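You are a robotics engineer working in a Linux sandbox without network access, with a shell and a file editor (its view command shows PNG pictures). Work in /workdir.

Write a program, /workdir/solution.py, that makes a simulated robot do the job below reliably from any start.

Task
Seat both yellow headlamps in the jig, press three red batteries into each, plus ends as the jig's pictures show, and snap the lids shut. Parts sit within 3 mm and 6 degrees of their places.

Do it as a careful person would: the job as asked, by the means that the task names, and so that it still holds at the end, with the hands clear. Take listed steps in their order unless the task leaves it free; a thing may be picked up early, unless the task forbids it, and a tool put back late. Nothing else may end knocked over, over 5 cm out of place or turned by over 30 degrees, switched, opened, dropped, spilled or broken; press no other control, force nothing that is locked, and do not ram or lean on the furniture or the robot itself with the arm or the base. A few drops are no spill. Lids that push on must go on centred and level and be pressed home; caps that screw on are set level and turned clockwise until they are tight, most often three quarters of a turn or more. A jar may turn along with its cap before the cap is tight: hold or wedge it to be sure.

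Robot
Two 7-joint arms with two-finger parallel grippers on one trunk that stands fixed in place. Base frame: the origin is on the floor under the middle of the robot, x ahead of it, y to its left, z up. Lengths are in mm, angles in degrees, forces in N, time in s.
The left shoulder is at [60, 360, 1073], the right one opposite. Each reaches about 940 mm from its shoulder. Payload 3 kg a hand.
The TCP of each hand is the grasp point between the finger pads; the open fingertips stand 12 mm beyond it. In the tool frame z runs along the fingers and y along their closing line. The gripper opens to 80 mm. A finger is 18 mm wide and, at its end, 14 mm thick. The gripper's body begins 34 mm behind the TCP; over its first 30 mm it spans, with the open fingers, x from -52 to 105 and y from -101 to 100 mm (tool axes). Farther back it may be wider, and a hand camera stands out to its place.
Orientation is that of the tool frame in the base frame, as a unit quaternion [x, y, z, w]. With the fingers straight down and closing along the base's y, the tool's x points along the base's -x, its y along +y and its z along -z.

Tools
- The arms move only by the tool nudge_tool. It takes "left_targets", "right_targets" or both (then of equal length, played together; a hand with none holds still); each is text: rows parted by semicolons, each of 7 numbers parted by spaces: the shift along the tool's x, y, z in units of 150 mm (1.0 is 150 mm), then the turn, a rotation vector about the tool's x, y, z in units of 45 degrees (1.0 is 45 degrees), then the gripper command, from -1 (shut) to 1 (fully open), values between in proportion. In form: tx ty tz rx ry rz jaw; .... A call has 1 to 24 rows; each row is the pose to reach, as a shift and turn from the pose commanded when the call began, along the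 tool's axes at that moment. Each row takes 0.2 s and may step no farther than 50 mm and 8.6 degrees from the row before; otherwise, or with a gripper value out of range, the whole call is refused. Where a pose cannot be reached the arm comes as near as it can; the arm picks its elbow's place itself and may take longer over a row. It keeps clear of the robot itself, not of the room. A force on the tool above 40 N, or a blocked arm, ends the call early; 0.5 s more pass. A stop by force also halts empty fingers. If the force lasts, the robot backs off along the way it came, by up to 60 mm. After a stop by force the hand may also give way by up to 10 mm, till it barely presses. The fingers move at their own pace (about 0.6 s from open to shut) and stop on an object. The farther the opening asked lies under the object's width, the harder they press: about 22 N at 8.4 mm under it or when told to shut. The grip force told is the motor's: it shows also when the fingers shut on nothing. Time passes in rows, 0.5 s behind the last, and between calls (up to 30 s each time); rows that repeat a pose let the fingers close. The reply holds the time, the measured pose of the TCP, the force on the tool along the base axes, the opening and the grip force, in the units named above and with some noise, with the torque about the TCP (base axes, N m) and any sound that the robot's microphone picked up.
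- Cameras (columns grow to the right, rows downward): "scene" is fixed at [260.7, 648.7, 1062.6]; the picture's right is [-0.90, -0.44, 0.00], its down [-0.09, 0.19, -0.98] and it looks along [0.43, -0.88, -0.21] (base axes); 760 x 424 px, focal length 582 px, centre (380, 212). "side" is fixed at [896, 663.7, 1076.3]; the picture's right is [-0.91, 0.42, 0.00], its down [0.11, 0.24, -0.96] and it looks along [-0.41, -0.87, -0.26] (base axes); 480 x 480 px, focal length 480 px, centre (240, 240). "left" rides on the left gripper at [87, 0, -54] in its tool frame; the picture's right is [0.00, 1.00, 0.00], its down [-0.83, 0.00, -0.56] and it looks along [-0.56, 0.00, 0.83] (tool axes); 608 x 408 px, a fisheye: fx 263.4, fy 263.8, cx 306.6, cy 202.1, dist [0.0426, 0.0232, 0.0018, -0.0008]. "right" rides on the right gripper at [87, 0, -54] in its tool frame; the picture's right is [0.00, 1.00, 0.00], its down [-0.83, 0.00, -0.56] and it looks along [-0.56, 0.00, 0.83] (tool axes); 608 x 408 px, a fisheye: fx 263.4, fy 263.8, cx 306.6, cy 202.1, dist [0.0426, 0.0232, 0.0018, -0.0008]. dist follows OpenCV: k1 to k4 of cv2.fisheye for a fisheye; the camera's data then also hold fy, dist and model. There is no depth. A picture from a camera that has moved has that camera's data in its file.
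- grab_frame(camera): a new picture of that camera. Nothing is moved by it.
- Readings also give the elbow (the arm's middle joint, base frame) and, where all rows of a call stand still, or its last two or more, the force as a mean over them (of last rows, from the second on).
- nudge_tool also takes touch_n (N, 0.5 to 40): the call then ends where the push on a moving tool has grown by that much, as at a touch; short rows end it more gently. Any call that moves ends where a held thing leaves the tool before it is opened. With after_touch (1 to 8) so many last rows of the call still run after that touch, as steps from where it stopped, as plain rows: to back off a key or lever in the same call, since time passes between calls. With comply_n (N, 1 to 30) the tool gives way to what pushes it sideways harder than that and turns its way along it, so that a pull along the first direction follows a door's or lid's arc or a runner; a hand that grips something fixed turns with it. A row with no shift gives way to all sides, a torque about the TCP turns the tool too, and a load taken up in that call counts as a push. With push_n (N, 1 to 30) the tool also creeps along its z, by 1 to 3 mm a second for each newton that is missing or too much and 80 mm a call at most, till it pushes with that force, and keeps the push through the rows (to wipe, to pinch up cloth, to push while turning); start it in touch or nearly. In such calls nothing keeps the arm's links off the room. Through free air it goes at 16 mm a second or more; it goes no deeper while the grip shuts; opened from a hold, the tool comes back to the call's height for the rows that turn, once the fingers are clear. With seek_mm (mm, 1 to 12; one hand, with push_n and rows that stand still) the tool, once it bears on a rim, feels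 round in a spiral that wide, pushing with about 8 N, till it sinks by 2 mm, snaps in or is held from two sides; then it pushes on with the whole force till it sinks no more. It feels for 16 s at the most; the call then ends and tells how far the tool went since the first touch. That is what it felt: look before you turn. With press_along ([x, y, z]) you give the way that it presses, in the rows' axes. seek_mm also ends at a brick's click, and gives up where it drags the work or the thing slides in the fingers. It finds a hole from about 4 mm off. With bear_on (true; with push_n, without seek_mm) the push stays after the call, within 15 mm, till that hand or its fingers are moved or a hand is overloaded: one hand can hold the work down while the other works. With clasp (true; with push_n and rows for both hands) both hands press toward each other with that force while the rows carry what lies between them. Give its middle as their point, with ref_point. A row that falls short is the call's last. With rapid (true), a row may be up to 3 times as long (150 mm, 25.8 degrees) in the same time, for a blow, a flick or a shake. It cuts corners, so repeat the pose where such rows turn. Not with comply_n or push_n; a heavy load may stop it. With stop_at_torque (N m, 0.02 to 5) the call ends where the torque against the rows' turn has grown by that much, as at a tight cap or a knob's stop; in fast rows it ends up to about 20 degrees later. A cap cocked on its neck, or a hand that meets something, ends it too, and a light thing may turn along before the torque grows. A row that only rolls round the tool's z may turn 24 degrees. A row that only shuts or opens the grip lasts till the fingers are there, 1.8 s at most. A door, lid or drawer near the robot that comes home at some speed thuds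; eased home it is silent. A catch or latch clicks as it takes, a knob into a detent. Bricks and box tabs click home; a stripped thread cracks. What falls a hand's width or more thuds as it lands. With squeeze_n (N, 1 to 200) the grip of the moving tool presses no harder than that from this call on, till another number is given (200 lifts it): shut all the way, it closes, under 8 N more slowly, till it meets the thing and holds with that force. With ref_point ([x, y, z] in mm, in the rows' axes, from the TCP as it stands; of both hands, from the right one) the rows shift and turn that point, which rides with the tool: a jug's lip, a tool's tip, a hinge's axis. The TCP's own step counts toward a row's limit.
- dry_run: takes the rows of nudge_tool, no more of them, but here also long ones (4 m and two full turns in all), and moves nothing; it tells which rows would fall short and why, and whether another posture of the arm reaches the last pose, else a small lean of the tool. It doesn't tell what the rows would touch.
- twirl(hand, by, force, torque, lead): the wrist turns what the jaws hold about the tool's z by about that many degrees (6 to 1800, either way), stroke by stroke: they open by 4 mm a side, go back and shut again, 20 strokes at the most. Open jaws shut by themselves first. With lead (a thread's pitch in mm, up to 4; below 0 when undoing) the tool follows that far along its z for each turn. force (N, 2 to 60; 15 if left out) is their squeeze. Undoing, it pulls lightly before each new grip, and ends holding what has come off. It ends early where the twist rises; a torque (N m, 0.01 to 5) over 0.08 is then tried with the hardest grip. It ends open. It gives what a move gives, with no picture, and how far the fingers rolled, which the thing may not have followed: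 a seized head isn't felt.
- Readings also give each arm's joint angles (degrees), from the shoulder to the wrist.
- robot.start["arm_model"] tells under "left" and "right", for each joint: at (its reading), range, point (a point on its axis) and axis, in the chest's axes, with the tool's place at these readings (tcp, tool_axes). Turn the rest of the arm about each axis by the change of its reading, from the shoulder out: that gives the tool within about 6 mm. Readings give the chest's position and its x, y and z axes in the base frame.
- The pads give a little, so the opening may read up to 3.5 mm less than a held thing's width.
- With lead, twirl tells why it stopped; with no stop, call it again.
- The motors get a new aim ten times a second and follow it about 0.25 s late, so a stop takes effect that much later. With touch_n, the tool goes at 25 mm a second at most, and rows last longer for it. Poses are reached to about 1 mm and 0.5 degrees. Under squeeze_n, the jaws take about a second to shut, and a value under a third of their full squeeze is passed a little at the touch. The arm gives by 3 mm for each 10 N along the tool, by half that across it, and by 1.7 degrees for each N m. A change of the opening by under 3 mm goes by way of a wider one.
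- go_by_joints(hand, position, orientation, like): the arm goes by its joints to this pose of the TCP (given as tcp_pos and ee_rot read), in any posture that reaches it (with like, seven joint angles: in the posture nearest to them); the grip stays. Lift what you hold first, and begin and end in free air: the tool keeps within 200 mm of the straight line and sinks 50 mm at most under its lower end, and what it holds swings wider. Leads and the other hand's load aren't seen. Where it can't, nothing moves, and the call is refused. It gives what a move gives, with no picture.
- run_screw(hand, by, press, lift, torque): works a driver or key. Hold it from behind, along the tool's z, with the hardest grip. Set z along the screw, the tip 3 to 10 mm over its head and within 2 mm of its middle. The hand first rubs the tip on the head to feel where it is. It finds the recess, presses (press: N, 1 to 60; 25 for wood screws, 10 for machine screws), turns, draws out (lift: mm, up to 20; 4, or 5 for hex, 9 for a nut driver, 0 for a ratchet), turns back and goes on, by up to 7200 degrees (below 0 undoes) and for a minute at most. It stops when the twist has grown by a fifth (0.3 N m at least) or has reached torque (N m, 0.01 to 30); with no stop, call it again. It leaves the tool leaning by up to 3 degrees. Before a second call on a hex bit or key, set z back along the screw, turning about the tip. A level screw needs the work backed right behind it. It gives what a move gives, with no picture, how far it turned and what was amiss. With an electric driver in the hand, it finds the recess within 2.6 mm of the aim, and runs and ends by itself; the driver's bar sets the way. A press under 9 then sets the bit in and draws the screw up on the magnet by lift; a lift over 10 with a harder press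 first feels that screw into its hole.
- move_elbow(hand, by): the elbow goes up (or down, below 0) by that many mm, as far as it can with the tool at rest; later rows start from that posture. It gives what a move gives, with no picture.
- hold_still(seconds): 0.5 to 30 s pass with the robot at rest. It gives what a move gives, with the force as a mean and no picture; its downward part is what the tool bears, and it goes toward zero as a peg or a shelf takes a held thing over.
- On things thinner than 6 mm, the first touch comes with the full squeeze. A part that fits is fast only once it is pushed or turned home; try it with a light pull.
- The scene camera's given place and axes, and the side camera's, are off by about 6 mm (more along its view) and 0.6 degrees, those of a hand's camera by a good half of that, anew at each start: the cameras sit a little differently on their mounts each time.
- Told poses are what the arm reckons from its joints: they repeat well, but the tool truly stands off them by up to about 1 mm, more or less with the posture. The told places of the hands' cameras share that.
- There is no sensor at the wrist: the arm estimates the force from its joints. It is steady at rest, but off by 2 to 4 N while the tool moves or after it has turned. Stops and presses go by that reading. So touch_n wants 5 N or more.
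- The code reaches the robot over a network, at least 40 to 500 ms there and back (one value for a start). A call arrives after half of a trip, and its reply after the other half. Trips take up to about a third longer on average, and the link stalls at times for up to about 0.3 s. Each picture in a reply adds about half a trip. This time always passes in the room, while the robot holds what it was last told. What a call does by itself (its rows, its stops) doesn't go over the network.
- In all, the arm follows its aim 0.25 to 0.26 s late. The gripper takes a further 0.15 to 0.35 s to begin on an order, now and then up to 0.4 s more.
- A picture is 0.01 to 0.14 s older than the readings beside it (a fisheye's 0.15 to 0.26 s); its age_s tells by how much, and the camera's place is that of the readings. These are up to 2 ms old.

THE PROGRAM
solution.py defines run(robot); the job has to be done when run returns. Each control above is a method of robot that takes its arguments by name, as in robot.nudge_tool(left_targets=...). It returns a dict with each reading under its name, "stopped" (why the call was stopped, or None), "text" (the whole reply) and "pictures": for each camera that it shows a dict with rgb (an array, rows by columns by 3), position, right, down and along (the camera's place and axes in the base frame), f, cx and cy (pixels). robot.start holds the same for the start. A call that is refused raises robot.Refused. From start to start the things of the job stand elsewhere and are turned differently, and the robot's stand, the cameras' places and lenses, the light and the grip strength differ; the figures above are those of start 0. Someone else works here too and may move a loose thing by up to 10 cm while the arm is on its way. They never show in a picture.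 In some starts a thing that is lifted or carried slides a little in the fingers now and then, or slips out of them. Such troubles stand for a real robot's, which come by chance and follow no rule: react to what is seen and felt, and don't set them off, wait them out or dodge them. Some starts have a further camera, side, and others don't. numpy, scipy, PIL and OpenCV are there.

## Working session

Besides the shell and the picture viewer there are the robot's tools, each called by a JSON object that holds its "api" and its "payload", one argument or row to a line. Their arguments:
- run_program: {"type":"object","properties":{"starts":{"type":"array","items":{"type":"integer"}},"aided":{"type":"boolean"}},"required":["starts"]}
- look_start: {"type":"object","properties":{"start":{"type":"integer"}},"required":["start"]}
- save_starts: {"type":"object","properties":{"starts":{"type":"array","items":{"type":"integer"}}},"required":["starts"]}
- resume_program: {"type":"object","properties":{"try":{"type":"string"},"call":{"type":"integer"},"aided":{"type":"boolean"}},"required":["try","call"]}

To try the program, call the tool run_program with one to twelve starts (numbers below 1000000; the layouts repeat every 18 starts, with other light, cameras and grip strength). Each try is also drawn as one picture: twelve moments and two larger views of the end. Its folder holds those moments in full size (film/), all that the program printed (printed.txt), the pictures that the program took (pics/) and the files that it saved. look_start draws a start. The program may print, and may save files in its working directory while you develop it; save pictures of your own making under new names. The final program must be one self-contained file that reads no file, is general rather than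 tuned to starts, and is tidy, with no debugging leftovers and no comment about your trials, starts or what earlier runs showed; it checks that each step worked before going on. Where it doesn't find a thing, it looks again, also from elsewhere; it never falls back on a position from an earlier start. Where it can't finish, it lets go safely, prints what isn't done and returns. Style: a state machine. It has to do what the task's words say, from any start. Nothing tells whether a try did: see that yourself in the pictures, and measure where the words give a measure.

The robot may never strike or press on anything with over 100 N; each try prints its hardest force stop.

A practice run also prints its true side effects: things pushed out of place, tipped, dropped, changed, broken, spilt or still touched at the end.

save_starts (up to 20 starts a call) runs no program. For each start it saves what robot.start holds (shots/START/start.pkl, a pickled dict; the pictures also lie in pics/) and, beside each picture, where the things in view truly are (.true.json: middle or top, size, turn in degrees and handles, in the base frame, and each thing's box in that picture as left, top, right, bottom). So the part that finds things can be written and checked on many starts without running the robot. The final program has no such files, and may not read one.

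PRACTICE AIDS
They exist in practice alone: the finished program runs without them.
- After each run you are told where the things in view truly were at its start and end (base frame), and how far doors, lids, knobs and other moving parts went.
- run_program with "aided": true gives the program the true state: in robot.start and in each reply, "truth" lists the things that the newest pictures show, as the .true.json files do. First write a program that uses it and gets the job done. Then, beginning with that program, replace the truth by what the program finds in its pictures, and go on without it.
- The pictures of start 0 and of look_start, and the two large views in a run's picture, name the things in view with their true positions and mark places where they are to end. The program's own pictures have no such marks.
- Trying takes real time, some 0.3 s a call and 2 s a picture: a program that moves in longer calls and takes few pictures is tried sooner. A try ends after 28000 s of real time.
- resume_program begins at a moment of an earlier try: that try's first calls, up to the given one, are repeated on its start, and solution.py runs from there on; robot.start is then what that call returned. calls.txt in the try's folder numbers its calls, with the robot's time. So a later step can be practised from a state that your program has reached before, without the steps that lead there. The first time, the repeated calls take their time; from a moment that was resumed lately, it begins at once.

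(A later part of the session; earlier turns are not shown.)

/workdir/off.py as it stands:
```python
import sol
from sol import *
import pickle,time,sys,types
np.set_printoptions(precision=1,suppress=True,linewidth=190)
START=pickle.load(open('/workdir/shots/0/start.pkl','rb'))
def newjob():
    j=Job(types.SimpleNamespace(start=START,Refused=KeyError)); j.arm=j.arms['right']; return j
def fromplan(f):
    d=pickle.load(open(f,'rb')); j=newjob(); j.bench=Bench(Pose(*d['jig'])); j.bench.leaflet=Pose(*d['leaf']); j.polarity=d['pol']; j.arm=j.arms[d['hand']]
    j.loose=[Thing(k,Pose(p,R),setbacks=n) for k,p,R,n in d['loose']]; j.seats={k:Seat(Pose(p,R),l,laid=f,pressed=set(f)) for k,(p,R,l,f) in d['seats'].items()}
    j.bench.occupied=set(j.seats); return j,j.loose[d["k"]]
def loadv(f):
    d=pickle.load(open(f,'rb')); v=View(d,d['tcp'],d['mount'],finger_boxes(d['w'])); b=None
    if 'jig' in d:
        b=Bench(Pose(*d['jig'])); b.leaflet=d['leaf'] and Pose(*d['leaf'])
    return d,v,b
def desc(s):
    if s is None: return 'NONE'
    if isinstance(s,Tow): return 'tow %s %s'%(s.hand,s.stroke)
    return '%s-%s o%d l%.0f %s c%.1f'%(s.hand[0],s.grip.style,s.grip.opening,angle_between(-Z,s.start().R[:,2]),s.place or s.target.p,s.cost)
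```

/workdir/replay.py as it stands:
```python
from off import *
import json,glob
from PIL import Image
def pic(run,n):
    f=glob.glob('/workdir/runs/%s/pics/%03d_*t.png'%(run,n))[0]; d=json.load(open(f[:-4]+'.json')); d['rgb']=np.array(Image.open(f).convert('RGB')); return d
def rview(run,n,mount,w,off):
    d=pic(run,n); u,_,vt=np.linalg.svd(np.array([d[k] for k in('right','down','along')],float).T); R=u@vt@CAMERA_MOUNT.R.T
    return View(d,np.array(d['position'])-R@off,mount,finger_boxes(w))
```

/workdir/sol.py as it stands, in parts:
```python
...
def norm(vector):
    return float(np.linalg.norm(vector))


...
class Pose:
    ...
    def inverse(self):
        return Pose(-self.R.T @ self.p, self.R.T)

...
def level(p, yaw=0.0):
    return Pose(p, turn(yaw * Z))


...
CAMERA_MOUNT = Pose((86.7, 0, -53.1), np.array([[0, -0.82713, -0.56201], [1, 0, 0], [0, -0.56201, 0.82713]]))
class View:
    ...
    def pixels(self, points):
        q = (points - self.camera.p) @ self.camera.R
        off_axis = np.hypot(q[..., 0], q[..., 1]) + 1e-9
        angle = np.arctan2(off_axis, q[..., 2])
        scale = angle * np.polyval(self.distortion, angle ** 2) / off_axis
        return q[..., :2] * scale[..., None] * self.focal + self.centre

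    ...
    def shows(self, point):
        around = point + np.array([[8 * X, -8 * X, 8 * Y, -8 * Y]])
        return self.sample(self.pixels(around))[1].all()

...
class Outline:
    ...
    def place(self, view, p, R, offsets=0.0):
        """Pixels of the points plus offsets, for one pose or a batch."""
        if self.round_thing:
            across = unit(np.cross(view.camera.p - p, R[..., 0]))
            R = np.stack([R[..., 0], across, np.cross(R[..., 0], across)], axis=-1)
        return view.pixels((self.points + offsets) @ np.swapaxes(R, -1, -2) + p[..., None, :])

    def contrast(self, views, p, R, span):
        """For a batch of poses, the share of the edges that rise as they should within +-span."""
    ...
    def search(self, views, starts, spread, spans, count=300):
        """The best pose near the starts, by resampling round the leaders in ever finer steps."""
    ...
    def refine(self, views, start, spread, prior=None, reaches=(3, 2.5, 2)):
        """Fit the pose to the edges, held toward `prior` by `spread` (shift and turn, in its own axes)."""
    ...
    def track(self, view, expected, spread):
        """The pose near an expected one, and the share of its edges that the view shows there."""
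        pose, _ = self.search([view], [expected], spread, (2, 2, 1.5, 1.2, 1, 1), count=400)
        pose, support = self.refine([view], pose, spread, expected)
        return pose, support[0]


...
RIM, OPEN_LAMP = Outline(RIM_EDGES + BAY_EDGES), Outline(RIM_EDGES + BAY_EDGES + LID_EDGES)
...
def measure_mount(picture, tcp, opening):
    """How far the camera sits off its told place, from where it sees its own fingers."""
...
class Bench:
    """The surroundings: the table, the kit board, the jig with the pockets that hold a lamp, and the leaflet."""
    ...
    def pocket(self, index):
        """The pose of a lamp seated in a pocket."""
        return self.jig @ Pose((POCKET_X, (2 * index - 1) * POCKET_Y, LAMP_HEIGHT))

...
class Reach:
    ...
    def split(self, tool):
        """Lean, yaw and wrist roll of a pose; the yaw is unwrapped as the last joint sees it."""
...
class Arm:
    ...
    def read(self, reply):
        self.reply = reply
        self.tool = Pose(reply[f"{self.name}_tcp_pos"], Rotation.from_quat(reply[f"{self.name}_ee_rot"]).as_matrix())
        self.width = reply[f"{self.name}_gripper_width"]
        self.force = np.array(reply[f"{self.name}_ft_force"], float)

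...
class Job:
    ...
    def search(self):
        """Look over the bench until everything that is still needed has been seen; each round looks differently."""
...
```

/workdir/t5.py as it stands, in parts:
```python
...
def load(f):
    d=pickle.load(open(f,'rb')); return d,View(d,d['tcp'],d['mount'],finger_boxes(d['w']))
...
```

```bash
cd /workdir && cat > seatstat.py <<'E'
import re,glob,numpy as np,sys
np.set_printoptions(precision=2,suppress=True,linewidth=200)
num=lambda s:np.array(re.findall(r'-?\d+\.?\d*',s),float)
rows=[]
for r in sorted(glob.glob('/workdir/runs/%s_*/log.txt'%sys.argv[1])):
    L=[l for l in open(r).read().split('\n') if 'pic v' not in l]
    for i,l in enumerate(L):
        if l.startswith('seat_lamp') and 'track JIG' in L[i-1] and 'OPEN_LAMP' in L[i-2] and 'TRUE' in L[i-2]:
            o=num(L[i-2]); j=num(L[i-1])
            z=[re.search(r'\[([^\]]*)\] yaw (\S+) lean (\S+)',x) for x in L[i+1:i+3]]
            if not all(z): continue
            a,b=[np.array(m.group(1).split(),float) for m in z]
            end=[num(x[x.index('TRUE'):]) for x in L[i+1:i+14] if 'track RIM' in x and 'TRUE' in x]
            yaw,lean=abs(float(z[0].group(2))),float(z[0].group(3))
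            e=o[:3]-o[10:13]-(0,0,10.5)
            aim=j[0]+17.3-e[0]
            print(r.split('/')[3][:13].ljust(13),'%4.0f %2.0f'%(yaw,lean),'d',o[3:6],'tilt %.1f'%o[7],'err',e,'jig %.1f'%(j[0]%50),'sup %.2f'%j[9],'aim %.1f'%(aim%50),'touch %.1f'%(b[2]-a[2]+12),'end',end[0][0]%50 if end else '')
            rows.append((yaw,lean,*e,aim%50,b[2]-a[2]+12,*o[3:6],j[0]%50))
a=np.array(rows)
for m in ((a[:,0]<90)&(a[:,1]<6),(a[:,0]<90)&(a[:,1]>=6),a[:,0]>90): print(m.sum(),a[m].mean(0),a[m].std(0))
E
python seatstat.py '02[0-8]'
```

```text
020_start1     179 18 d [-0.8  0.  -0.3] tilt 0.3 err [-0.3 -1.5  0.8] jig 19.1 sup 0.21 aim 36.7 touch 5.3 end 36.0
020_start1       0  1 d [-0.3  0.1 -1.1] tilt 1.2 err [-1.2 -1.   0.5] jig 17.4 sup 0.79 aim 35.9 touch 0.0 end 35.0
022_start5       0  1 d [-0.3  0.   0.1] tilt 1.1 err [-1.6 -0.5  0.2] jig 17.0 sup 0.77 aim 35.9 touch 1.0 end 36.0
022_start5       0  0 d [ 1.1 -0.1 -0.2] tilt 0.1 err [-1.  -0.3  0.1] jig 18.0 sup 1.00 aim 36.3 touch -0.8 end 35.0
022_start6     180  1 d [0.1 0.  0.7] tilt 1.2 err [-0.4 -0.2  0.7] jig 18.0 sup 0.88 aim 35.7 touch 0.3 end 35.0
022_start6     180  0 d [0.3 0.1 0.3] tilt -0.0 err [0.4 0.4 0.8] jig 17.7 sup 0.31 aim 34.6 touch 0.8 end 35.0
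022_start7       0  3 d [ 0.4  0.  -1.7] tilt 3.8 err [ 0.  -0.3  0. ] jig 18.8 sup 0.79 aim 36.1 touch 3.1 end 35.0
022_start7       1  3 d [-0.6 -0.1 -2. ] tilt 3.2 err [0.2 0.9 0.2] jig 19.3 sup 1.00 aim 36.4 touch 1.6 end 36.0
022_start8       0  1 d [-0.7 -0.   0.4] tilt 0.8 err [0.  0.1 0.8] jig 18.9 sup 1.00 aim 36.2 touch 4.6 end 
022_start8       2 10 d [-1.6 -0.   0.4] tilt -0.1 err [-0.6  0.3  0.7] jig 13.7 sup 0.98 aim 31.6 touch 0.2 end 32.0
022_start8       2  1 d [-1.2  0.2  1.3] tilt 0.9 err [0.1 0.3 0.5] jig 13.9 sup 1.00 aim 31.1 touch 3.2 end 
022_start8       4  1 d [-0.9 -0.1  0.5] tilt 0.7 err [-0.4  0.7  0.7] jig 10.6 sup 1.00 aim 28.3 touch 0.9 end 24.0
023_start10      0  0 d [-0.6  0.1  0.2] tilt 0.7 err [-0.7  0.1  0.5] jig 18.4 sup 1.00 aim 36.4 touch 2.3 end 35.0
023_start10      1  1 d [-0.4  0.1  0.7] tilt 1.1 err [-0.6  0.5  0.8] jig 18.1 sup 1.00 aim 36.0 touch 1.6 end 35.0
023_start11      0  1 d [-0.7 -0.1 -0.1] tilt 0.6 err [-0.8 -0.7  0.7] jig 17.6 sup 1.00 aim 35.7 touch 3.2 end 35.0
023_start11    180 10 d [0.3 0.1 0.4] tilt -0.1 err [-0.5  0.2  0.6] jig 17.1 sup 0.50 aim 34.9 touch 0.7 end 35.0
023_start12      0  1 d [-0.7  0.1  1.2] tilt 0.5 err [-0.9  0.5  1. ] jig 18.5 sup 0.81 aim 36.7 touch 2.7 end 36.0
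023_start12      0 10 d [-0.2  0.2  0.3] tilt -0.1 err [ 0.6 -0.2  0. ] jig 18.2 sup 0.81 aim 34.9 touch 0.5 end 35.0
023_start13      1  0 d [-0.5  0.1 -0.4] tilt 0.1 err [-0.6  1.1 -0.3] jig 17.8 sup 1.00 aim 35.7 touch -0.6 end 35.0
023_start13      0  2 d [-1.6 -0.1  1.4] tilt 1.6 err [-0.6  0.4 -0.3] jig 18.1 sup 1.00 aim 36.0 touch 1.8 end 35.0
023_start23      0  1 d [ 0.3 -0.  -0.3] tilt 0.2 err [-0.8 -1.4  1.4] jig 17.6 sup 0.79 aim 35.7 touch -0.1 end 35.0
023_start23      0  1 d [-1.3 -0.1 -0.2] tilt 1.1 err [-0.5 -0.6  0.8] jig 18.4 sup 1.00 aim 36.2 touch 0.3 end 35.0
023_start27      0 10 d [ 0.3  0.1 -1.1] tilt -0.3 err [0.7 0.  0.6] jig 17.8 sup 0.79 aim 34.4 touch 0.2 end 35.0
023_start27      0 18 d [ 0.   0.1 -0.1] tilt 0.3 err [-0.3  0.1 -0.4] jig 17.4 sup 1.00 aim 35.0 touch -0.7 end 35.0
024_start14      0  0 d [ 0.2 -0.2  0.4] tilt -0.3 err [ 0.  -0.4  0.5] jig 18.3 sup 0.95 aim 35.6 touch 0.7 end 35.0
024_start14    180  9 d [0.4 0.3 0.1] tilt -0.7 err [-0.3 -0.5  0.8] jig 17.6 sup 0.48 aim 35.2 touch 0.7 end 35.0
024_start15      0 11 d [-1.4 -0.   0.5] tilt 1.0 err [-1.3 -0.6  2. ] jig 17.9 sup 0.98 aim 36.5 touch 3.6 end 35.0
024_start15      0  0 d [-0.4  0.2 -0.7] tilt 0.7 err [-0.8  0.3  0.9] jig 18.0 sup 1.00 aim 36.1 touch 0.9 end 36.0
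024_start16      0  1 d [-0.4  0.   1.1] tilt 1.1 err [-1.2  0.3 -0.1] jig 17.4 sup 0.98 aim 35.9 touch 1.7 end 35.0
024_start16      0  1 d [-0.1 -0.2 -1.1] tilt 0.6 err [-1.   0.   0.5] jig 17.4 sup 1.00 aim 35.7 touch 1.7 end 35.0
024_start18    180  0 d [-0.1  0.2  1.3] tilt 0.5 err [-0.3  0.4  0.8] jig 16.6 sup 0.76 aim 34.2 touch 1.0 end 35.0
024_start18      0  1 d [-0.5  0.   1.1] tilt 0.7 err [-0.3 -0.3  0.2] jig 18.4 sup 1.00 aim 36.0 touch 2.9 end 35.0
024_start38    180 10 d [-0.2  0.   0.2] tilt 0.1 err [-0.7 -1.2  0.4] jig 18.2 sup 0.55 aim 36.2 touch -0.2 end 35.0
024_start38    181 25 d [-0.4  0.1 -0.1] tilt -0.2 err [-0.6 -1.3  1.2] jig 18.3 sup 0.14 aim 36.2 touch 0.1 end 35.0
024_start53      0  5 d [ 0.6 -0.1 -3.6] tilt 4.6 err [-0.6  0.1  0.3] jig 16.7 sup 0.73 aim 34.6 touch -0.4 end 35.0
024_start53      0  1 d [-2.1 -0.1 -0.6] tilt 0.7 err [-1.4 -0.4  0.6] jig 18.0 sup 0.96 aim 36.7 touch -0.3 end 35.0
025_start22      0  1 d [-0.1  0.3  0.9] tilt 0.9 err [-0.5  0.1  0.7] jig 18.4 sup 0.75 aim 36.2 touch 3.9 end 34.0
025_start22      0  1 d [-0.6  0.1  0.5] tilt 1.2 err [-1.1  0.9  0.7] jig 16.9 sup 0.87 aim 35.3 touch 4.1 end 34.0
025_start24    180  1 d [0.4 0.  0.4] tilt 1.2 err [ 0.7  0.5 -0.1] jig 18.3 sup 0.86 aim 34.9 touch -0.1 end 35.0
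025_start24    180  9 d [-0.   0.   1.4] tilt -0.7 err [ 0.1  0.3 -0.1] jig 18.6 sup 0.38 aim 35.8 touch 2.7 end 35.0
025_start28      1  1 d [-1.2 -0.1  0.7] tilt 1.1 err [-1.1 -0.9  0.8] jig 17.8 sup 1.00 aim 36.2 touch 1.3 end 36.0
025_start28      1  0 d [ 0.2 -0.5 -0.1] tilt 0.0 err [ 1.  -0.3 -0.9] jig 18.5 sup 1.00 aim 34.8 touch 1.5 end 35.0
028_start7021  180 17 d [-0.   0.2  0.9] tilt -0.8 err [-0.1  1.  -0.6] jig 18.1 sup 0.36 aim 35.5 touch 1.6 end 35.0
028_start7021    0  1 d [-0.4 -0.   0.9] tilt 1.1 err [-0.2  1.   0.8] jig 18.3 sup 0.79 aim 35.8 touch 3.1 end 35.0
28 [ 0.39  1.11 -0.59  0.01  0.45 35.48  1.64 -0.46 -0.02 -0.03 17.59] [0.86 1.05 0.55 0.62 0.47 1.71 1.48 0.66 0.15 1.11 1.66]
5 [ 0.4  11.8  -0.18 -0.08  0.58 34.48  0.76 -0.58  0.08 -0.   17.  ] [0.8  3.12 0.75 0.31 0.82 1.6  1.48 0.77 0.07 0.59 1.67]
11 [180.     9.09  -0.18  -0.17   0.48  35.45   1.17  -0.     0.09   0.48  17.96] [0.43 7.94 0.41 0.8  0.51 0.73 1.52 0.35 0.1  0.52 0.66]
```

```bash
cd /workdir && python - <<'E'
from replay import *
import os
d,v,b=loadv('runs/028_start7021/v001.pkl')
run='027_start8012'
pol={(p,s):(1,-1,1)[s] for p in(0,1) for s in (0,1,2)}
mounts={}
for hand,n in(('left',1),('right',2)):
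    p=pic(run,n); u,_,vt=np.linalg.svd(np.array([p[k] for k in('right','down','along')],float).T); R=u@vt@CAMERA_MOUNT.R.T
    off=np.array([85.9,0,-53.4]); mounts[hand]=measure_mount(p,np.array(p['position'])-R@off,80); print(mounts[hand])
b=Bench(level((768,-30,766.3)))
for f in sorted(glob.glob('runs/%s/pics/*t.png'%run)):
    n=int(os.path.basename(f)[:3]); hand=os.path.basename(f)[4:-4]
    if n<105 or n>310: continue
    v=rview(run,n,mounts[hand][0],44,off)
    for k in(0,1):
        P=b.pocket(k)
        if norm((v.camera.p-P.p)[:2])<100 and abs(v.camera.p[1]-P.p[1])<40 and v.camera.p[2]<950:
            p,s=RIM.track(v,P,np.r_[1.5,1.5,.3,.3,.3,1.5]); print(n,hand,k,v.camera.p-P.p,p.p,'%.2f'%s)
E
```

```text
(array([-1.6,  2.7,  0.6]), np.float64(0.8088235294117647))
(array([-0.1, -1.5, -4.4]), np.float64(0.7352941176470589))
110 right 0 [-18.7  29.6 151. ] [785.  -84.8 787.4] 0.33
121 right 0 [-16.1  29.  151.4] [785.  -84.8 787.3] 0.37
123 right 0 [-16.8  21.3 152.6] [785.2 -78.4 787.5] 0.41
152 right 0 [ 76.    1.5 103.4] [785.6 -78.9 787.4] 0.54
158 right 0 [ 30.8   2.7 151.3] [784.6 -79.7 787.7] 0.45
165 right 0 [ 30.8   2.2 151.3] [784.6 -79.5 787.5] 0.51
185 right 0 [ 30.6   2.5 151.3] [784.9 -79.4 787.6] 0.46
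192 right 0 [ 29.9   1.5 152.7] [785.1 -79.8 787.6] 0.51
206 left 1 [ 77.8  -2.7 111.7] [786.6  21.4 787.4] 0.51
212 left 1 [ 31.9   0.4 147.9] [786.4  21.6 787.9] 0.59
219 left 1 [ 30.7  -1.4 147.9] [786.6  20.9 787.9] 0.56
262 right 1 [-43.8  13.4 148.2] [785.6  22.1 787.5] 0.59
269 right 1 [-43.9  13.8 148. ] [785.5  22.4 787.3] 0.64
295 right 1 [ 81.6   2.6 124.1] [785.6  21.3 787.1] 0.45
301 right 1 [ 31.9   3.1 151.3] [785.   20.5 787.5] 0.47
308 right 1 [ 31.4   1.4 152.7] [785.5  20.7 787.5] 0.55
```

```bash
cd /workdir && grep -h "track RIM" runs/02[2-58]_*/log.txt | sed 's/.*sup \([0-9.]*\).*/\1/' | sort -n | awk '{a[NR]=$1} END{print NR; for(i=1;i<=14;i++) printf "%s ",a[i]; print ""; print a[int(NR*.05)],a[int(NR*.25)],a[int(NR*.5)],a[int(NR*.9)]}'; for r in runs/02[2-58]_*/log.txt; do echo -n "$(basename $(dirname $r)) "; grep -h "track RIM" $r | sed 's/.*sup \([0-9.]*\).*/\1/' | sort -n | head -4 | tr '\n' ' '; echo; done
```

```text
427
0.38 0.41 0.41 0.41 0.41 0.41 0.42 0.42 0.42 0.43 0.43 0.44 0.44 0.44 
0.45 0.55 0.60 0.68
022_start5 0.41 0.45 0.46 0.47 
022_start6 0.41 0.42 0.47 0.49 
022_start7 0.46 0.49 0.54 0.57 
022_start8 0.41 0.45 0.46 0.50 
023_start10 0.38 0.53 0.54 0.55 
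023_start11 0.54 0.55 0.55 0.58 
023_start12 0.47 0.47 0.53 0.55 
023_start13 0.45 0.56 0.57 0.57 
023_start23 0.41 0.42 0.43 0.44 
023_start27 0.53 0.54 0.54 0.55 
024_start14 0.47 0.48 0.56 0.56 
024_start15 0.46 0.48 0.50 0.50 
024_start16 0.47 0.50 0.53 0.54 
024_start18 0.51 0.55 0.59 0.60 
024_start38 0.44 0.46 0.47 0.49 
024_start53 0.43 0.45 0.47 0.48 
025_start22 0.45 0.45 0.49 0.50 
025_start24 0.41 0.50 0.51 0.53 
025_start28 0.42 0.51 0.55 0.56 
028_start7021 0.44 0.51 0.51 0.54 
```

```bash
cd /workdir && python - <<'E'
from replay import *
import os
run='027_start8012'; off=np.array([85.9,0,-53.4]); m=np.array([-0.1,-1.5,-4.4])
b=Bench(level((768,-30,766.3))); t=[]
for n in(110,121,123):
    v=rview(run,n,m,44,off); P=b.pocket(0); sp=np.r_[1.5,1.5,.3,.3,.3,1.5]
    q,sc=RIM.search([v],[P],sp,(2,2,1.5,1.2,1,1),count=400)
    p,s=RIM.track(v,P,sp); p2,s2=RIM.refine([v],P,sp)
    print(n,q.p,'%.2f'%sc,p.p,'%.2f'%s,p2.p,s2*100,RIM.contrast([v],p2.p[None],p2.R[None],1)*100)
    print('   ',np.array([RIM.contrast([v],(p2.p+y*Y)[None],p2.R[None],1.0)[0] for y in range(-8,9)])*100)
    im=pic(run,n)['rgb'][...,::-1]; c=v.pixels(P.p); x0,y0=int(c[0])-80,max(0,int(c[1])-60)
    im=cv2.resize(im[y0:y0+120,x0:x0+160],None,fx=2.6,fy=2.6,interpolation=cv2.INTER_CUBIC); im2=im.copy()
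    for q in RIM.place(v,p.p,p.R): cv2.circle(im2,tuple(((q-(x0,y0)+.5)*2.6-.5).round().astype(int).tolist()),1,(0,255,0),-1)
    t.append(np.vstack([im,im2]))
cv2.imwrite('tmp/m4.png',np.hstack(t))
E
```

```text
110 [784.8 -84.5 786.8] 0.36 [784.9 -84.8 787.4] 0.32 [785.  -80.  787.5] [35.9] [29.7]
    [21.9 24.4 31.6 33.9 33.8 31.9 28.7 29.9 29.7 28.7 29.1 28.3 27.3 29.1 29.  23.1 11.8]
121 [784.9 -84.4 786.8] 0.38 [785.  -84.8 787.3] 0.37 [785.  -80.1 787.4] [35.9] [31.1]
    [21.7 23.9 31.  34.7 35.9 32.8 29.6 29.9 31.1 30.2 31.2 32.5 30.5 30.3 30.1 24.  14.1]
123 [784.8 -77.  788.2] 0.38 [785.2 -78.4 787.6] 0.42 [785.3 -78.4 787.6] [42.3] [28.2]
    [28.4 30.6 29.6 25.6 23.5 23.4 25.2 27.1 28.2 29.6 28.3 24.4 21.  13.7  8.3  8.4 10.7]
```

View /workdir/tmp/m4.png

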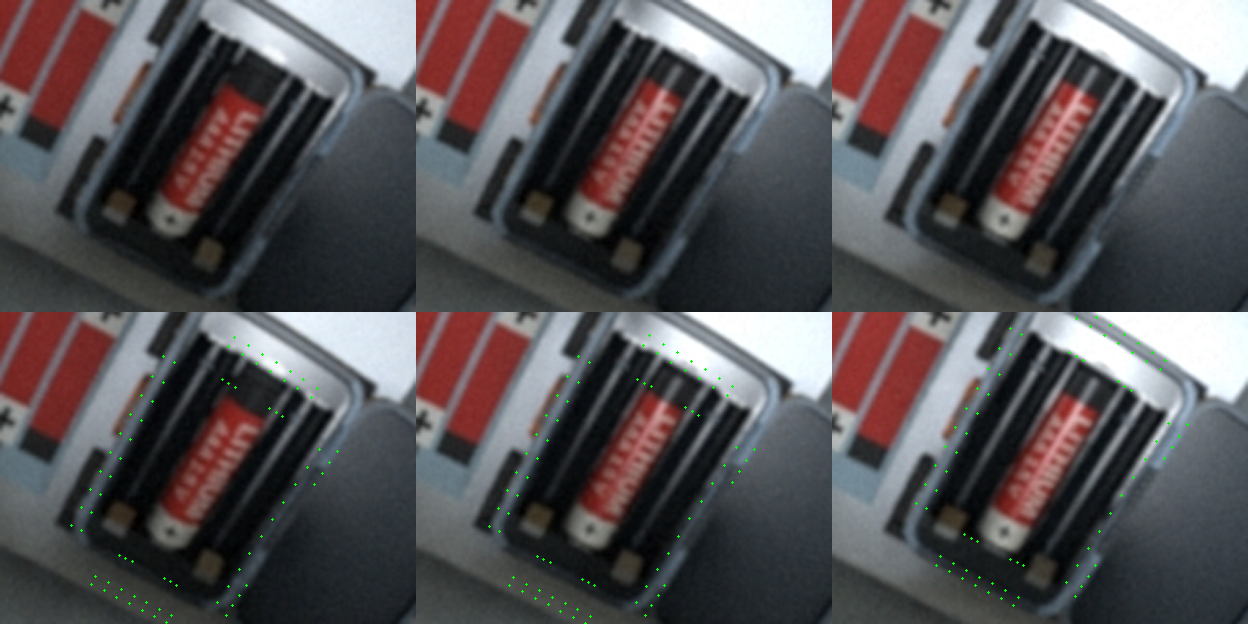

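```bash
cd /workdir && cat > trk.py <<'E'
from off import *
import glob
def track2(self,view,expected,spread,w=0.01):
    found,_=self.search([view],[expected],spread,(2,2,1.5,1.2,1,1),count=400)
    fits=[self.refine([view],s,spread,expected) for s in (found,expected)]
    sur=[norm((expected.inverse()@p.p)/np.maximum(spread[:3],1e-3))**2 for p,_ in fits]
    return fits,sur
sp=np.r_[1.5,1.5,.3,.3,.3,1.5]; empty=[]; n=0; errs=[]
for r in sorted(glob.glob('runs/02[2-58]_*')):
    for f in sorted(glob.glob(r+'/v*.pkl')):
        d=pickle.load(open(f,'rb'))
        if d['state'] not in('inspect','seat_lamp','carry','locate','check_jig') or 'jig' not in d: continue
        d,v,b=loadv(f)
        for k in(0,1):
            P=b.pocket(k)
            if not(abs(v.camera.p[1]-P.p[1])<60 and norm(v.camera.p-P.p)<200 and v.shows(P.p)): continue
            if d['state']=='carry' and len(d['seats'])<2: continue
            tr=[t for t in d['truth'] if t['name']=='winter headlamp' and norm(np.array(t['centre'])+(0,0,10.5)-P.p)<8]
            if not tr and k in d['seats']: continue
            fits,sur=track2(RIM,v,P,sp)
            if not tr:
                if d['state']=='locate': empty.append(max(x[1][0] for x in fits))
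                continue
            n+=1; T=np.array(tr[0]['centre'])[:2]; s=[x[1][0]-0.01*u for x,u in zip(fits,sur)]; i=int(s[1]>s[0])
            errs.append([norm(fits[0][0].p[:2]-T),norm(fits[i][0].p[:2]-T),fits[0][1][0],fits[i][1][0]])
            if norm(fits[0][0].p-fits[1][0].p)>1.2: print(f[5:],d['state'],[(x[0].p[:2]-T,round(x[1][0],2)) for x in fits],i)
e=np.array(errs); np.set_printoptions(precision=2); print(n,np.percentile(e,[0,1,50,90,99,100],axis=0)); print('empty',np.sort(empty))
E
time python trk.py
```

```text
022_start5/v016.pkl seat_lamp [(array([-0.8, -1.9]), np.float64(0.56)), (array([-0.8,  0.4]), np.float64(0.45))] 0
022_start5/v020.pkl seat_lamp [(array([-0.8, -0.7]), np.float64(0.46)), (array([-0.8,  1.7]), np.float64(0.37))] 0
022_start5/v025.pkl inspect [(array([-1.7, -0.8]), np.float64(0.6)), (array([-1.7,  1.5]), np.float64(0.4))] 0
022_start6/v042.pkl inspect [(array([-0.5, -6.5]), np.float64(0.42)), (array([-0.5,  1.1]), np.float64(0.46))] 1
022_start6/v049.pkl inspect [(array([-0.7, -6.1]), np.float64(0.41)), (array([-0.8,  1.4]), np.float64(0.5))] 1
022_start8/v020.pkl seat_lamp [(array([0.7, 1.1]), np.float64(0.53)), (array([5. , 1.3]), np.float64(0.13))] 0
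022_start8/v050.pkl inspect [(array([-0.1, -0.3]), np.float64(0.65)), (array([-0.2,  2.2]), np.float64(0.55))] 0
023_start10/v019.pkl inspect [(array([-0.4,  0.2]), np.float64(0.64)), (array([-0.3,  2.6]), np.float64(0.54))] 0
023_start10/v025.pkl carry [(array([-0.9,  0.4]), np.float64(0.54)), (array([-0.8,  2.6]), np.float64(0.4))] 0
023_start10/v026.pkl inspect [(array([-1.6,  0.7]), np.float64(0.6)), (array([-1.7,  3.5]), np.float64(0.33))] 0
023_start10/v027.pkl inspect [(array([-1.2,  1.1]), np.float64(0.63)), (array([-1.3,  3.8]), np.float64(0.37))] 0
023_start10/v033.pkl carry [(array([-1.1,  0.6]), np.float64(0.5)), (array([-0.9,  2.8]), np.float64(0.38))] 0
023_start10/v034.pkl inspect [(array([-1.3,  0.6]), np.float64(0.62)), (array([-1.3,  3.5]), np.float64(0.37))] 0
023_start10/v035.pkl inspect [(array([-1.2,  0.8]), np.float64(0.59)), (array([-1.3,  3.5]), np.float64(0.36))] 0
023_start10/v038.pkl carry [(array([0.4, 0. ]), np.float64(0.55)), (array([0.2, 2.1]), np.float64(0.45))] 0
023_start10/v039.pkl inspect [(array([-0.1,  0.3]), np.float64(0.69)), (array([-0.1,  2.6]), np.float64(0.53))] 0
023_start10/v040.pkl inspect [(array([0.2, 0.3]), np.float64(0.65)), (array([0.2, 2.7]), np.float64(0.49))] 0
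023_start10/v043.pkl carry [(array([-0.3,  0.3]), np.float64(0.58)), (array([-0.2,  2.5]), np.float64(0.37))] 0
023_start10/v048.pkl carry [(array([-0.1,  3.1]), np.float64(0.35)), (array([-0.3,  0.7]), np.float64(0.47))] 1
023_start11/v057.pkl inspect [(array([-0.2, -0.8]), np.float64(0.6)), (array([-0.2,  1.5]), np.float64(0.35))] 0
023_start12/v042.pkl carry [(array([-0.7, -0.7]), np.float64(0.53)), (array([-0.9,  1.6]), np.float64(0.38))] 0
023_start12/v043.pkl inspect [(array([-0.6, -1. ]), np.float64(0.59)), (array([-0.6,  1.5]), np.float64(0.36))] 0
023_start12/v044.pkl inspect [(array([-0.8, -1.7]), np.float64(0.6)), (array([-0.8,  0.8]), np.float64(0.36))] 0
023_start23/v021.pkl seat_lamp [(array([ 0.6, -1.8]), np.float64(0.59)), (array([0.6, 0.6]), np.float64(0.4))] 0
023_start23/v030.pkl inspect [(array([-0.6,  0.2]), np.float64(0.63)), (array([ 1.5, -2.1]), np.float64(0.27))] 0
023_start23/v031.pkl inspect [(array([-1.6, -0.1]), np.float64(0.64)), (array([ 0.6, -2.4]), np.float64(0.26))] 0
023_start23/v039.pkl carry [(array([0.9, 0.5]), np.float64(0.45)), (array([ 1. , -1.9]), np.float64(0.45))] 1
023_start23/v041.pkl inspect [(array([ 0.2, -0.1]), np.float64(0.5)), (array([ 0.3, -2.2]), np.float64(0.42))] 0
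023_start27/v040.pkl inspect [(array([-1.9,  1.2]), np.float64(0.54)), (array([-0.4,  1.3]), np.float64(0.41))] 0
024_start16/v030.pkl inspect [(array([-1.5,  0.9]), np.float64(0.55)), (array([-1.5, -1.5]), np.float64(0.33))] 0
024_start16/v036.pkl carry [(array([-0.9,  0.8]), np.float64(0.49)), (array([-0.9, -1.7]), np.float64(0.41))] 0
024_start16/v038.pkl inspect [(array([-1.4,  0.4]), np.float64(0.56)), (array([-1.4, -2.1]), np.float64(0.33))] 0
024_start38/v021.pkl carry [(array([-0.1,  0.7]), np.float64(0.49)), (array([-0.4, -1.4]), np.float64(0.45))] 0
024_start38/v023.pkl inspect [(array([-1.7,  0.1]), np.float64(0.5)), (array([-1.7, -2.4]), np.float64(0.4))] 0
024_start38/v026.pkl carry [(array([1. , 0.9]), np.float64(0.46)), (array([ 0.9, -1.6]), np.float64(0.4))] 0
024_start38/v027.pkl inspect [(array([-1. , -0.2]), np.float64(0.54)), (array([-1. , -2.2]), np.float64(0.42))] 0
024_start38/v028.pkl inspect [(array([-1. , -0.1]), np.float64(0.47)), (array([-0.9, -2.1]), np.float64(0.42))] 0
024_start38/v031.pkl carry [(array([-0., -0.]), np.float64(0.45)), (array([ 0.2, -1.8]), np.float64(0.42))] 0
024_start38/v032.pkl inspect [(array([-0.7,  0.1]), np.float64(0.49)), (array([-0.7, -1.9]), np.float64(0.38))] 0
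024_start38/v033.pkl inspect [(array([-1. ,  0.5]), np.float64(0.62)), (array([-0.9, -1.6]), np.float64(0.44))] 0
024_start38/v043.pkl carry [(array([-1.6,  0.4]), np.float64(0.62)), (array([-2.7, -1.4]), np.float64(0.51))] 0
024_start38/v053.pkl inspect [(array([-0.9,  1.1]), np.float64(0.58)), (array([-0.8, -1.2]), np.float64(0.42))] 0
024_start53/v023.pkl seat_lamp [(array([ 0.2, -1.8]), np.float64(0.5)), (array([0.2, 0.4]), np.float64(0.33))] 0
024_start53/v036.pkl carry [(array([1.3, 0.5]), np.float64(0.45)), (array([ 1.4, -1.9]), np.float64(0.42))] 0
024_start53/v037.pkl inspect [(array([0.4, 0.3]), np.float64(0.58)), (array([ 0.4, -2. ]), np.float64(0.42))] 0
024_start53/v038.pkl inspect [(array([0.7, 0.6]), np.float64(0.59)), (array([ 0.7, -1.6]), np.float64(0.44))] 0
024_start53/v041.pkl carry [(array([1.3, 0.7]), np.float64(0.47)), (array([ 1.5, -1.6]), np.float64(0.45))] 0
024_start53/v042.pkl inspect [(array([0.9, 0.4]), np.float64(0.59)), (array([ 1. , -1.8]), np.float64(0.44))] 0
024_start53/v043.pkl inspect [(array([-0.,  1.]), np.float64(0.65)), (array([-0.1, -1.3]), np.float64(0.42))] 0
024_start53/v054.pkl carry [(array([0.1, 0.5]), np.float64(0.56)), (array([ 0.5, -1.9]), np.float64(0.42))] 0
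024_start53/v055.pkl inspect [(array([-0.2,  0.3]), np.float64(0.58)), (array([-0.1, -1.9]), np.float64(0.42))] 0
024_start53/v056.pkl inspect [(array([-0.4,  0.8]), np.float64(0.6)), (array([-0.3, -1.5]), np.float64(0.41))] 0
024_start53/v059.pkl carry [(array([0.3, 0.8]), np.float64(0.45)), (array([ 0.3, -1.7]), np.float64(0.41))] 0
024_start53/v060.pkl inspect [(array([0.1, 0.7]), np.float64(0.63)), (array([ 0.1, -1.6]), np.float64(0.41))] 0
024_start53/v061.pkl inspect [(array([ 0.1, -0. ]), np.float64(0.62)), (array([ 0.1, -2.3]), np.float64(0.44))] 0
025_start22/v038.pkl carry [(array([0.4, 0.5]), np.float64(0.58)), (array([ 0.5, -1.9]), np.float64(0.4))] 0
025_start22/v039.pkl inspect [(array([0.3, 0.8]), np.float64(0.55)), (array([ 0.4, -2.2]), np.float64(0.36))] 0
025_start22/v040.pkl inspect [(array([-0.6,  0.7]), np.float64(0.69)), (array([-0.5, -2.4]), np.float64(0.53))] 0
025_start22/v043.pkl carry [(array([-0.2,  0.8]), np.float64(0.64)), (array([-0.5, -1.8]), np.float64(0.44))] 0
025_start22/v044.pkl inspect [(array([-0.7,  0.7]), np.float64(0.59)), (array([-0.7, -2. ]), np.float64(0.37))] 0
025_start22/v045.pkl inspect [(array([-0.6,  0.2]), np.float64(0.56)), (array([-0.6, -2.5]), np.float64(0.33))] 0
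025_start22/v048.pkl carry [(array([-1.1,  0.1]), np.float64(0.5)), (array([-1.3, -2.4]), np.float64(0.41))] 0
025_start22/v049.pkl inspect [(array([-0.8, -0.4]), np.float64(0.55)), (array([-0.9, -3. ]), np.float64(0.29))] 0
025_start22/v050.pkl inspect [(array([-0.9,  0.1]), np.float64(0.54)), (array([-0.9, -2.8]), np.float64(0.31))] 0
025_start22/v067.pkl inspect [(array([-0.8,  1. ]), np.float64(0.59)), (array([-0.8, -1.4]), np.float64(0.38))] 0
025_start24/v025.pkl check_jig [(array([ 0.2, -2.8]), np.float64(0.54)), (array([0.2, 0.6]), np.float64(0.68))] 1
025_start24/v047.pkl inspect [(array([ 0.1, -7. ]), np.float64(0.41)), (array([ 0.1, -0.1]), np.float64(0.5))] 1
025_start24/v060.pkl carry [(array([-0.7,  1.2]), np.float64(0.71)), (array([-0.8, -1.4]), np.float64(0.44))] 0
025_start28/v034.pkl carry [(array([ 0.4, -0.4]), np.float64(0.59)), (array([-2.3, -0.3]), np.float64(0.32))] 0
025_start28/v035.pkl inspect [(array([ 0.4, -0.4]), np.float64(0.58)), (array([-1.9, -0.3]), np.float64(0.45))] 0
025_start28/v036.pkl inspect [(array([-0.6, -0. ]), np.float64(0.59)), (array([-3.,  0.]), np.float64(0.38))] 0
025_start28/v040.pkl inspect [(array([-0.9, -0. ]), np.float64(0.56)), (array([-1. ,  2.5]), np.float64(0.31))] 0
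028_start7021/v023.pkl seat_lamp [(array([-0.5, -0.1]), np.float64(0.38)), (array([ 0.7, -0.2]), np.float64(0.4))] 1
028_start7021/v026.pkl carry [(array([-0.1,  0.4]), np.float64(0.62)), (array([-0.1, -2.3]), np.float64(0.41))] 0
028_start7021/v027.pkl inspect [(array([-0.6, -0.1]), np.float64(0.68)), (array([-0.7, -2.7]), np.float64(0.46))] 0
028_start7021/v028.pkl inspect [(array([-0.4, -0.2]), np.float64(0.65)), (array([-0.4, -2.8]), np.float64(0.46))] 0
028_start7021/v034.pkl carry [(array([-0.3,  0.1]), np.float64(0.56)), (array([-0.6, -2.8]), np.float64(0.37))] 0
028_start7021/v035.pkl inspect [(array([-0.9, -0.2]), np.float64(0.6)), (array([-0.8, -2.5]), np.float64(0.4))] 0
028_start7021/v036.pkl inspect [(array([-0.5, -0.4]), np.float64(0.65)), (array([-0.5, -2.8]), np.float64(0.41))] 0
028_start7021/v039.pkl carry [(array([0.3, 1.5]), np.float64(0.55)), (array([ 0.1, -1.3]), np.float64(0.44))] 0
028_start7021/v040.pkl inspect [(array([-0.5,  1.8]), np.float64(0.58)), (array([-0.5, -1. ]), np.float64(0.38))] 0
028_start7021/v041.pkl inspect [(array([-0.6,  1.3]), np.float64(0.65)), (array([-0.6, -1.3]), np.float64(0.41))] 0
028_start7021/v054.pkl carry [(array([-0.5,  1.4]), np.float64(0.46)), (array([-0.6, -1.3]), np.float64(0.38))] 0
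028_start7021/v055.pkl inspect [(array([-0.4,  1.4]), np.float64(0.62)), (array([-0.4, -1.1]), np.float64(0.42))] 0
028_start7021/v056.pkl inspect [(array([-0.4,  1.4]), np.float64(0.6)), (array([-0.4, -1.1]), np.float64(0.38))] 0
427 [[0.   0.   0.32 0.35]
 [0.12 0.1  0.39 0.41]
 [0.9  0.88 0.59 0.6 ]
 [1.6  1.59 0.68 0.68]
 [2.67 1.97 0.76 0.76]
 [7.05 2.37 0.78 0.78]]
empty [0.19 0.19 0.21 0.21 0.21 0.21 0.21 0.21 0.21 0.21 0.21 0.21 0.21 0.21 0.21 0.22 0.22 0.22 0.22 0.22 0.22 0.22 0.22 0.22 0.22 0.22 0.22 0.22 0.22 0.22 0.22 0.22 0.23 0.23 0.24 0.24 0.24
 0.24 0.26 0.26 0.26 0.26 0.26 0.26 0.27 0.27 0.28 0.29 0.29 0.31 0.31 0.31 0.31 0.31 0.31 0.32]
real	0m35.913s
user	0m34.609s
sys	0m1.162s
```

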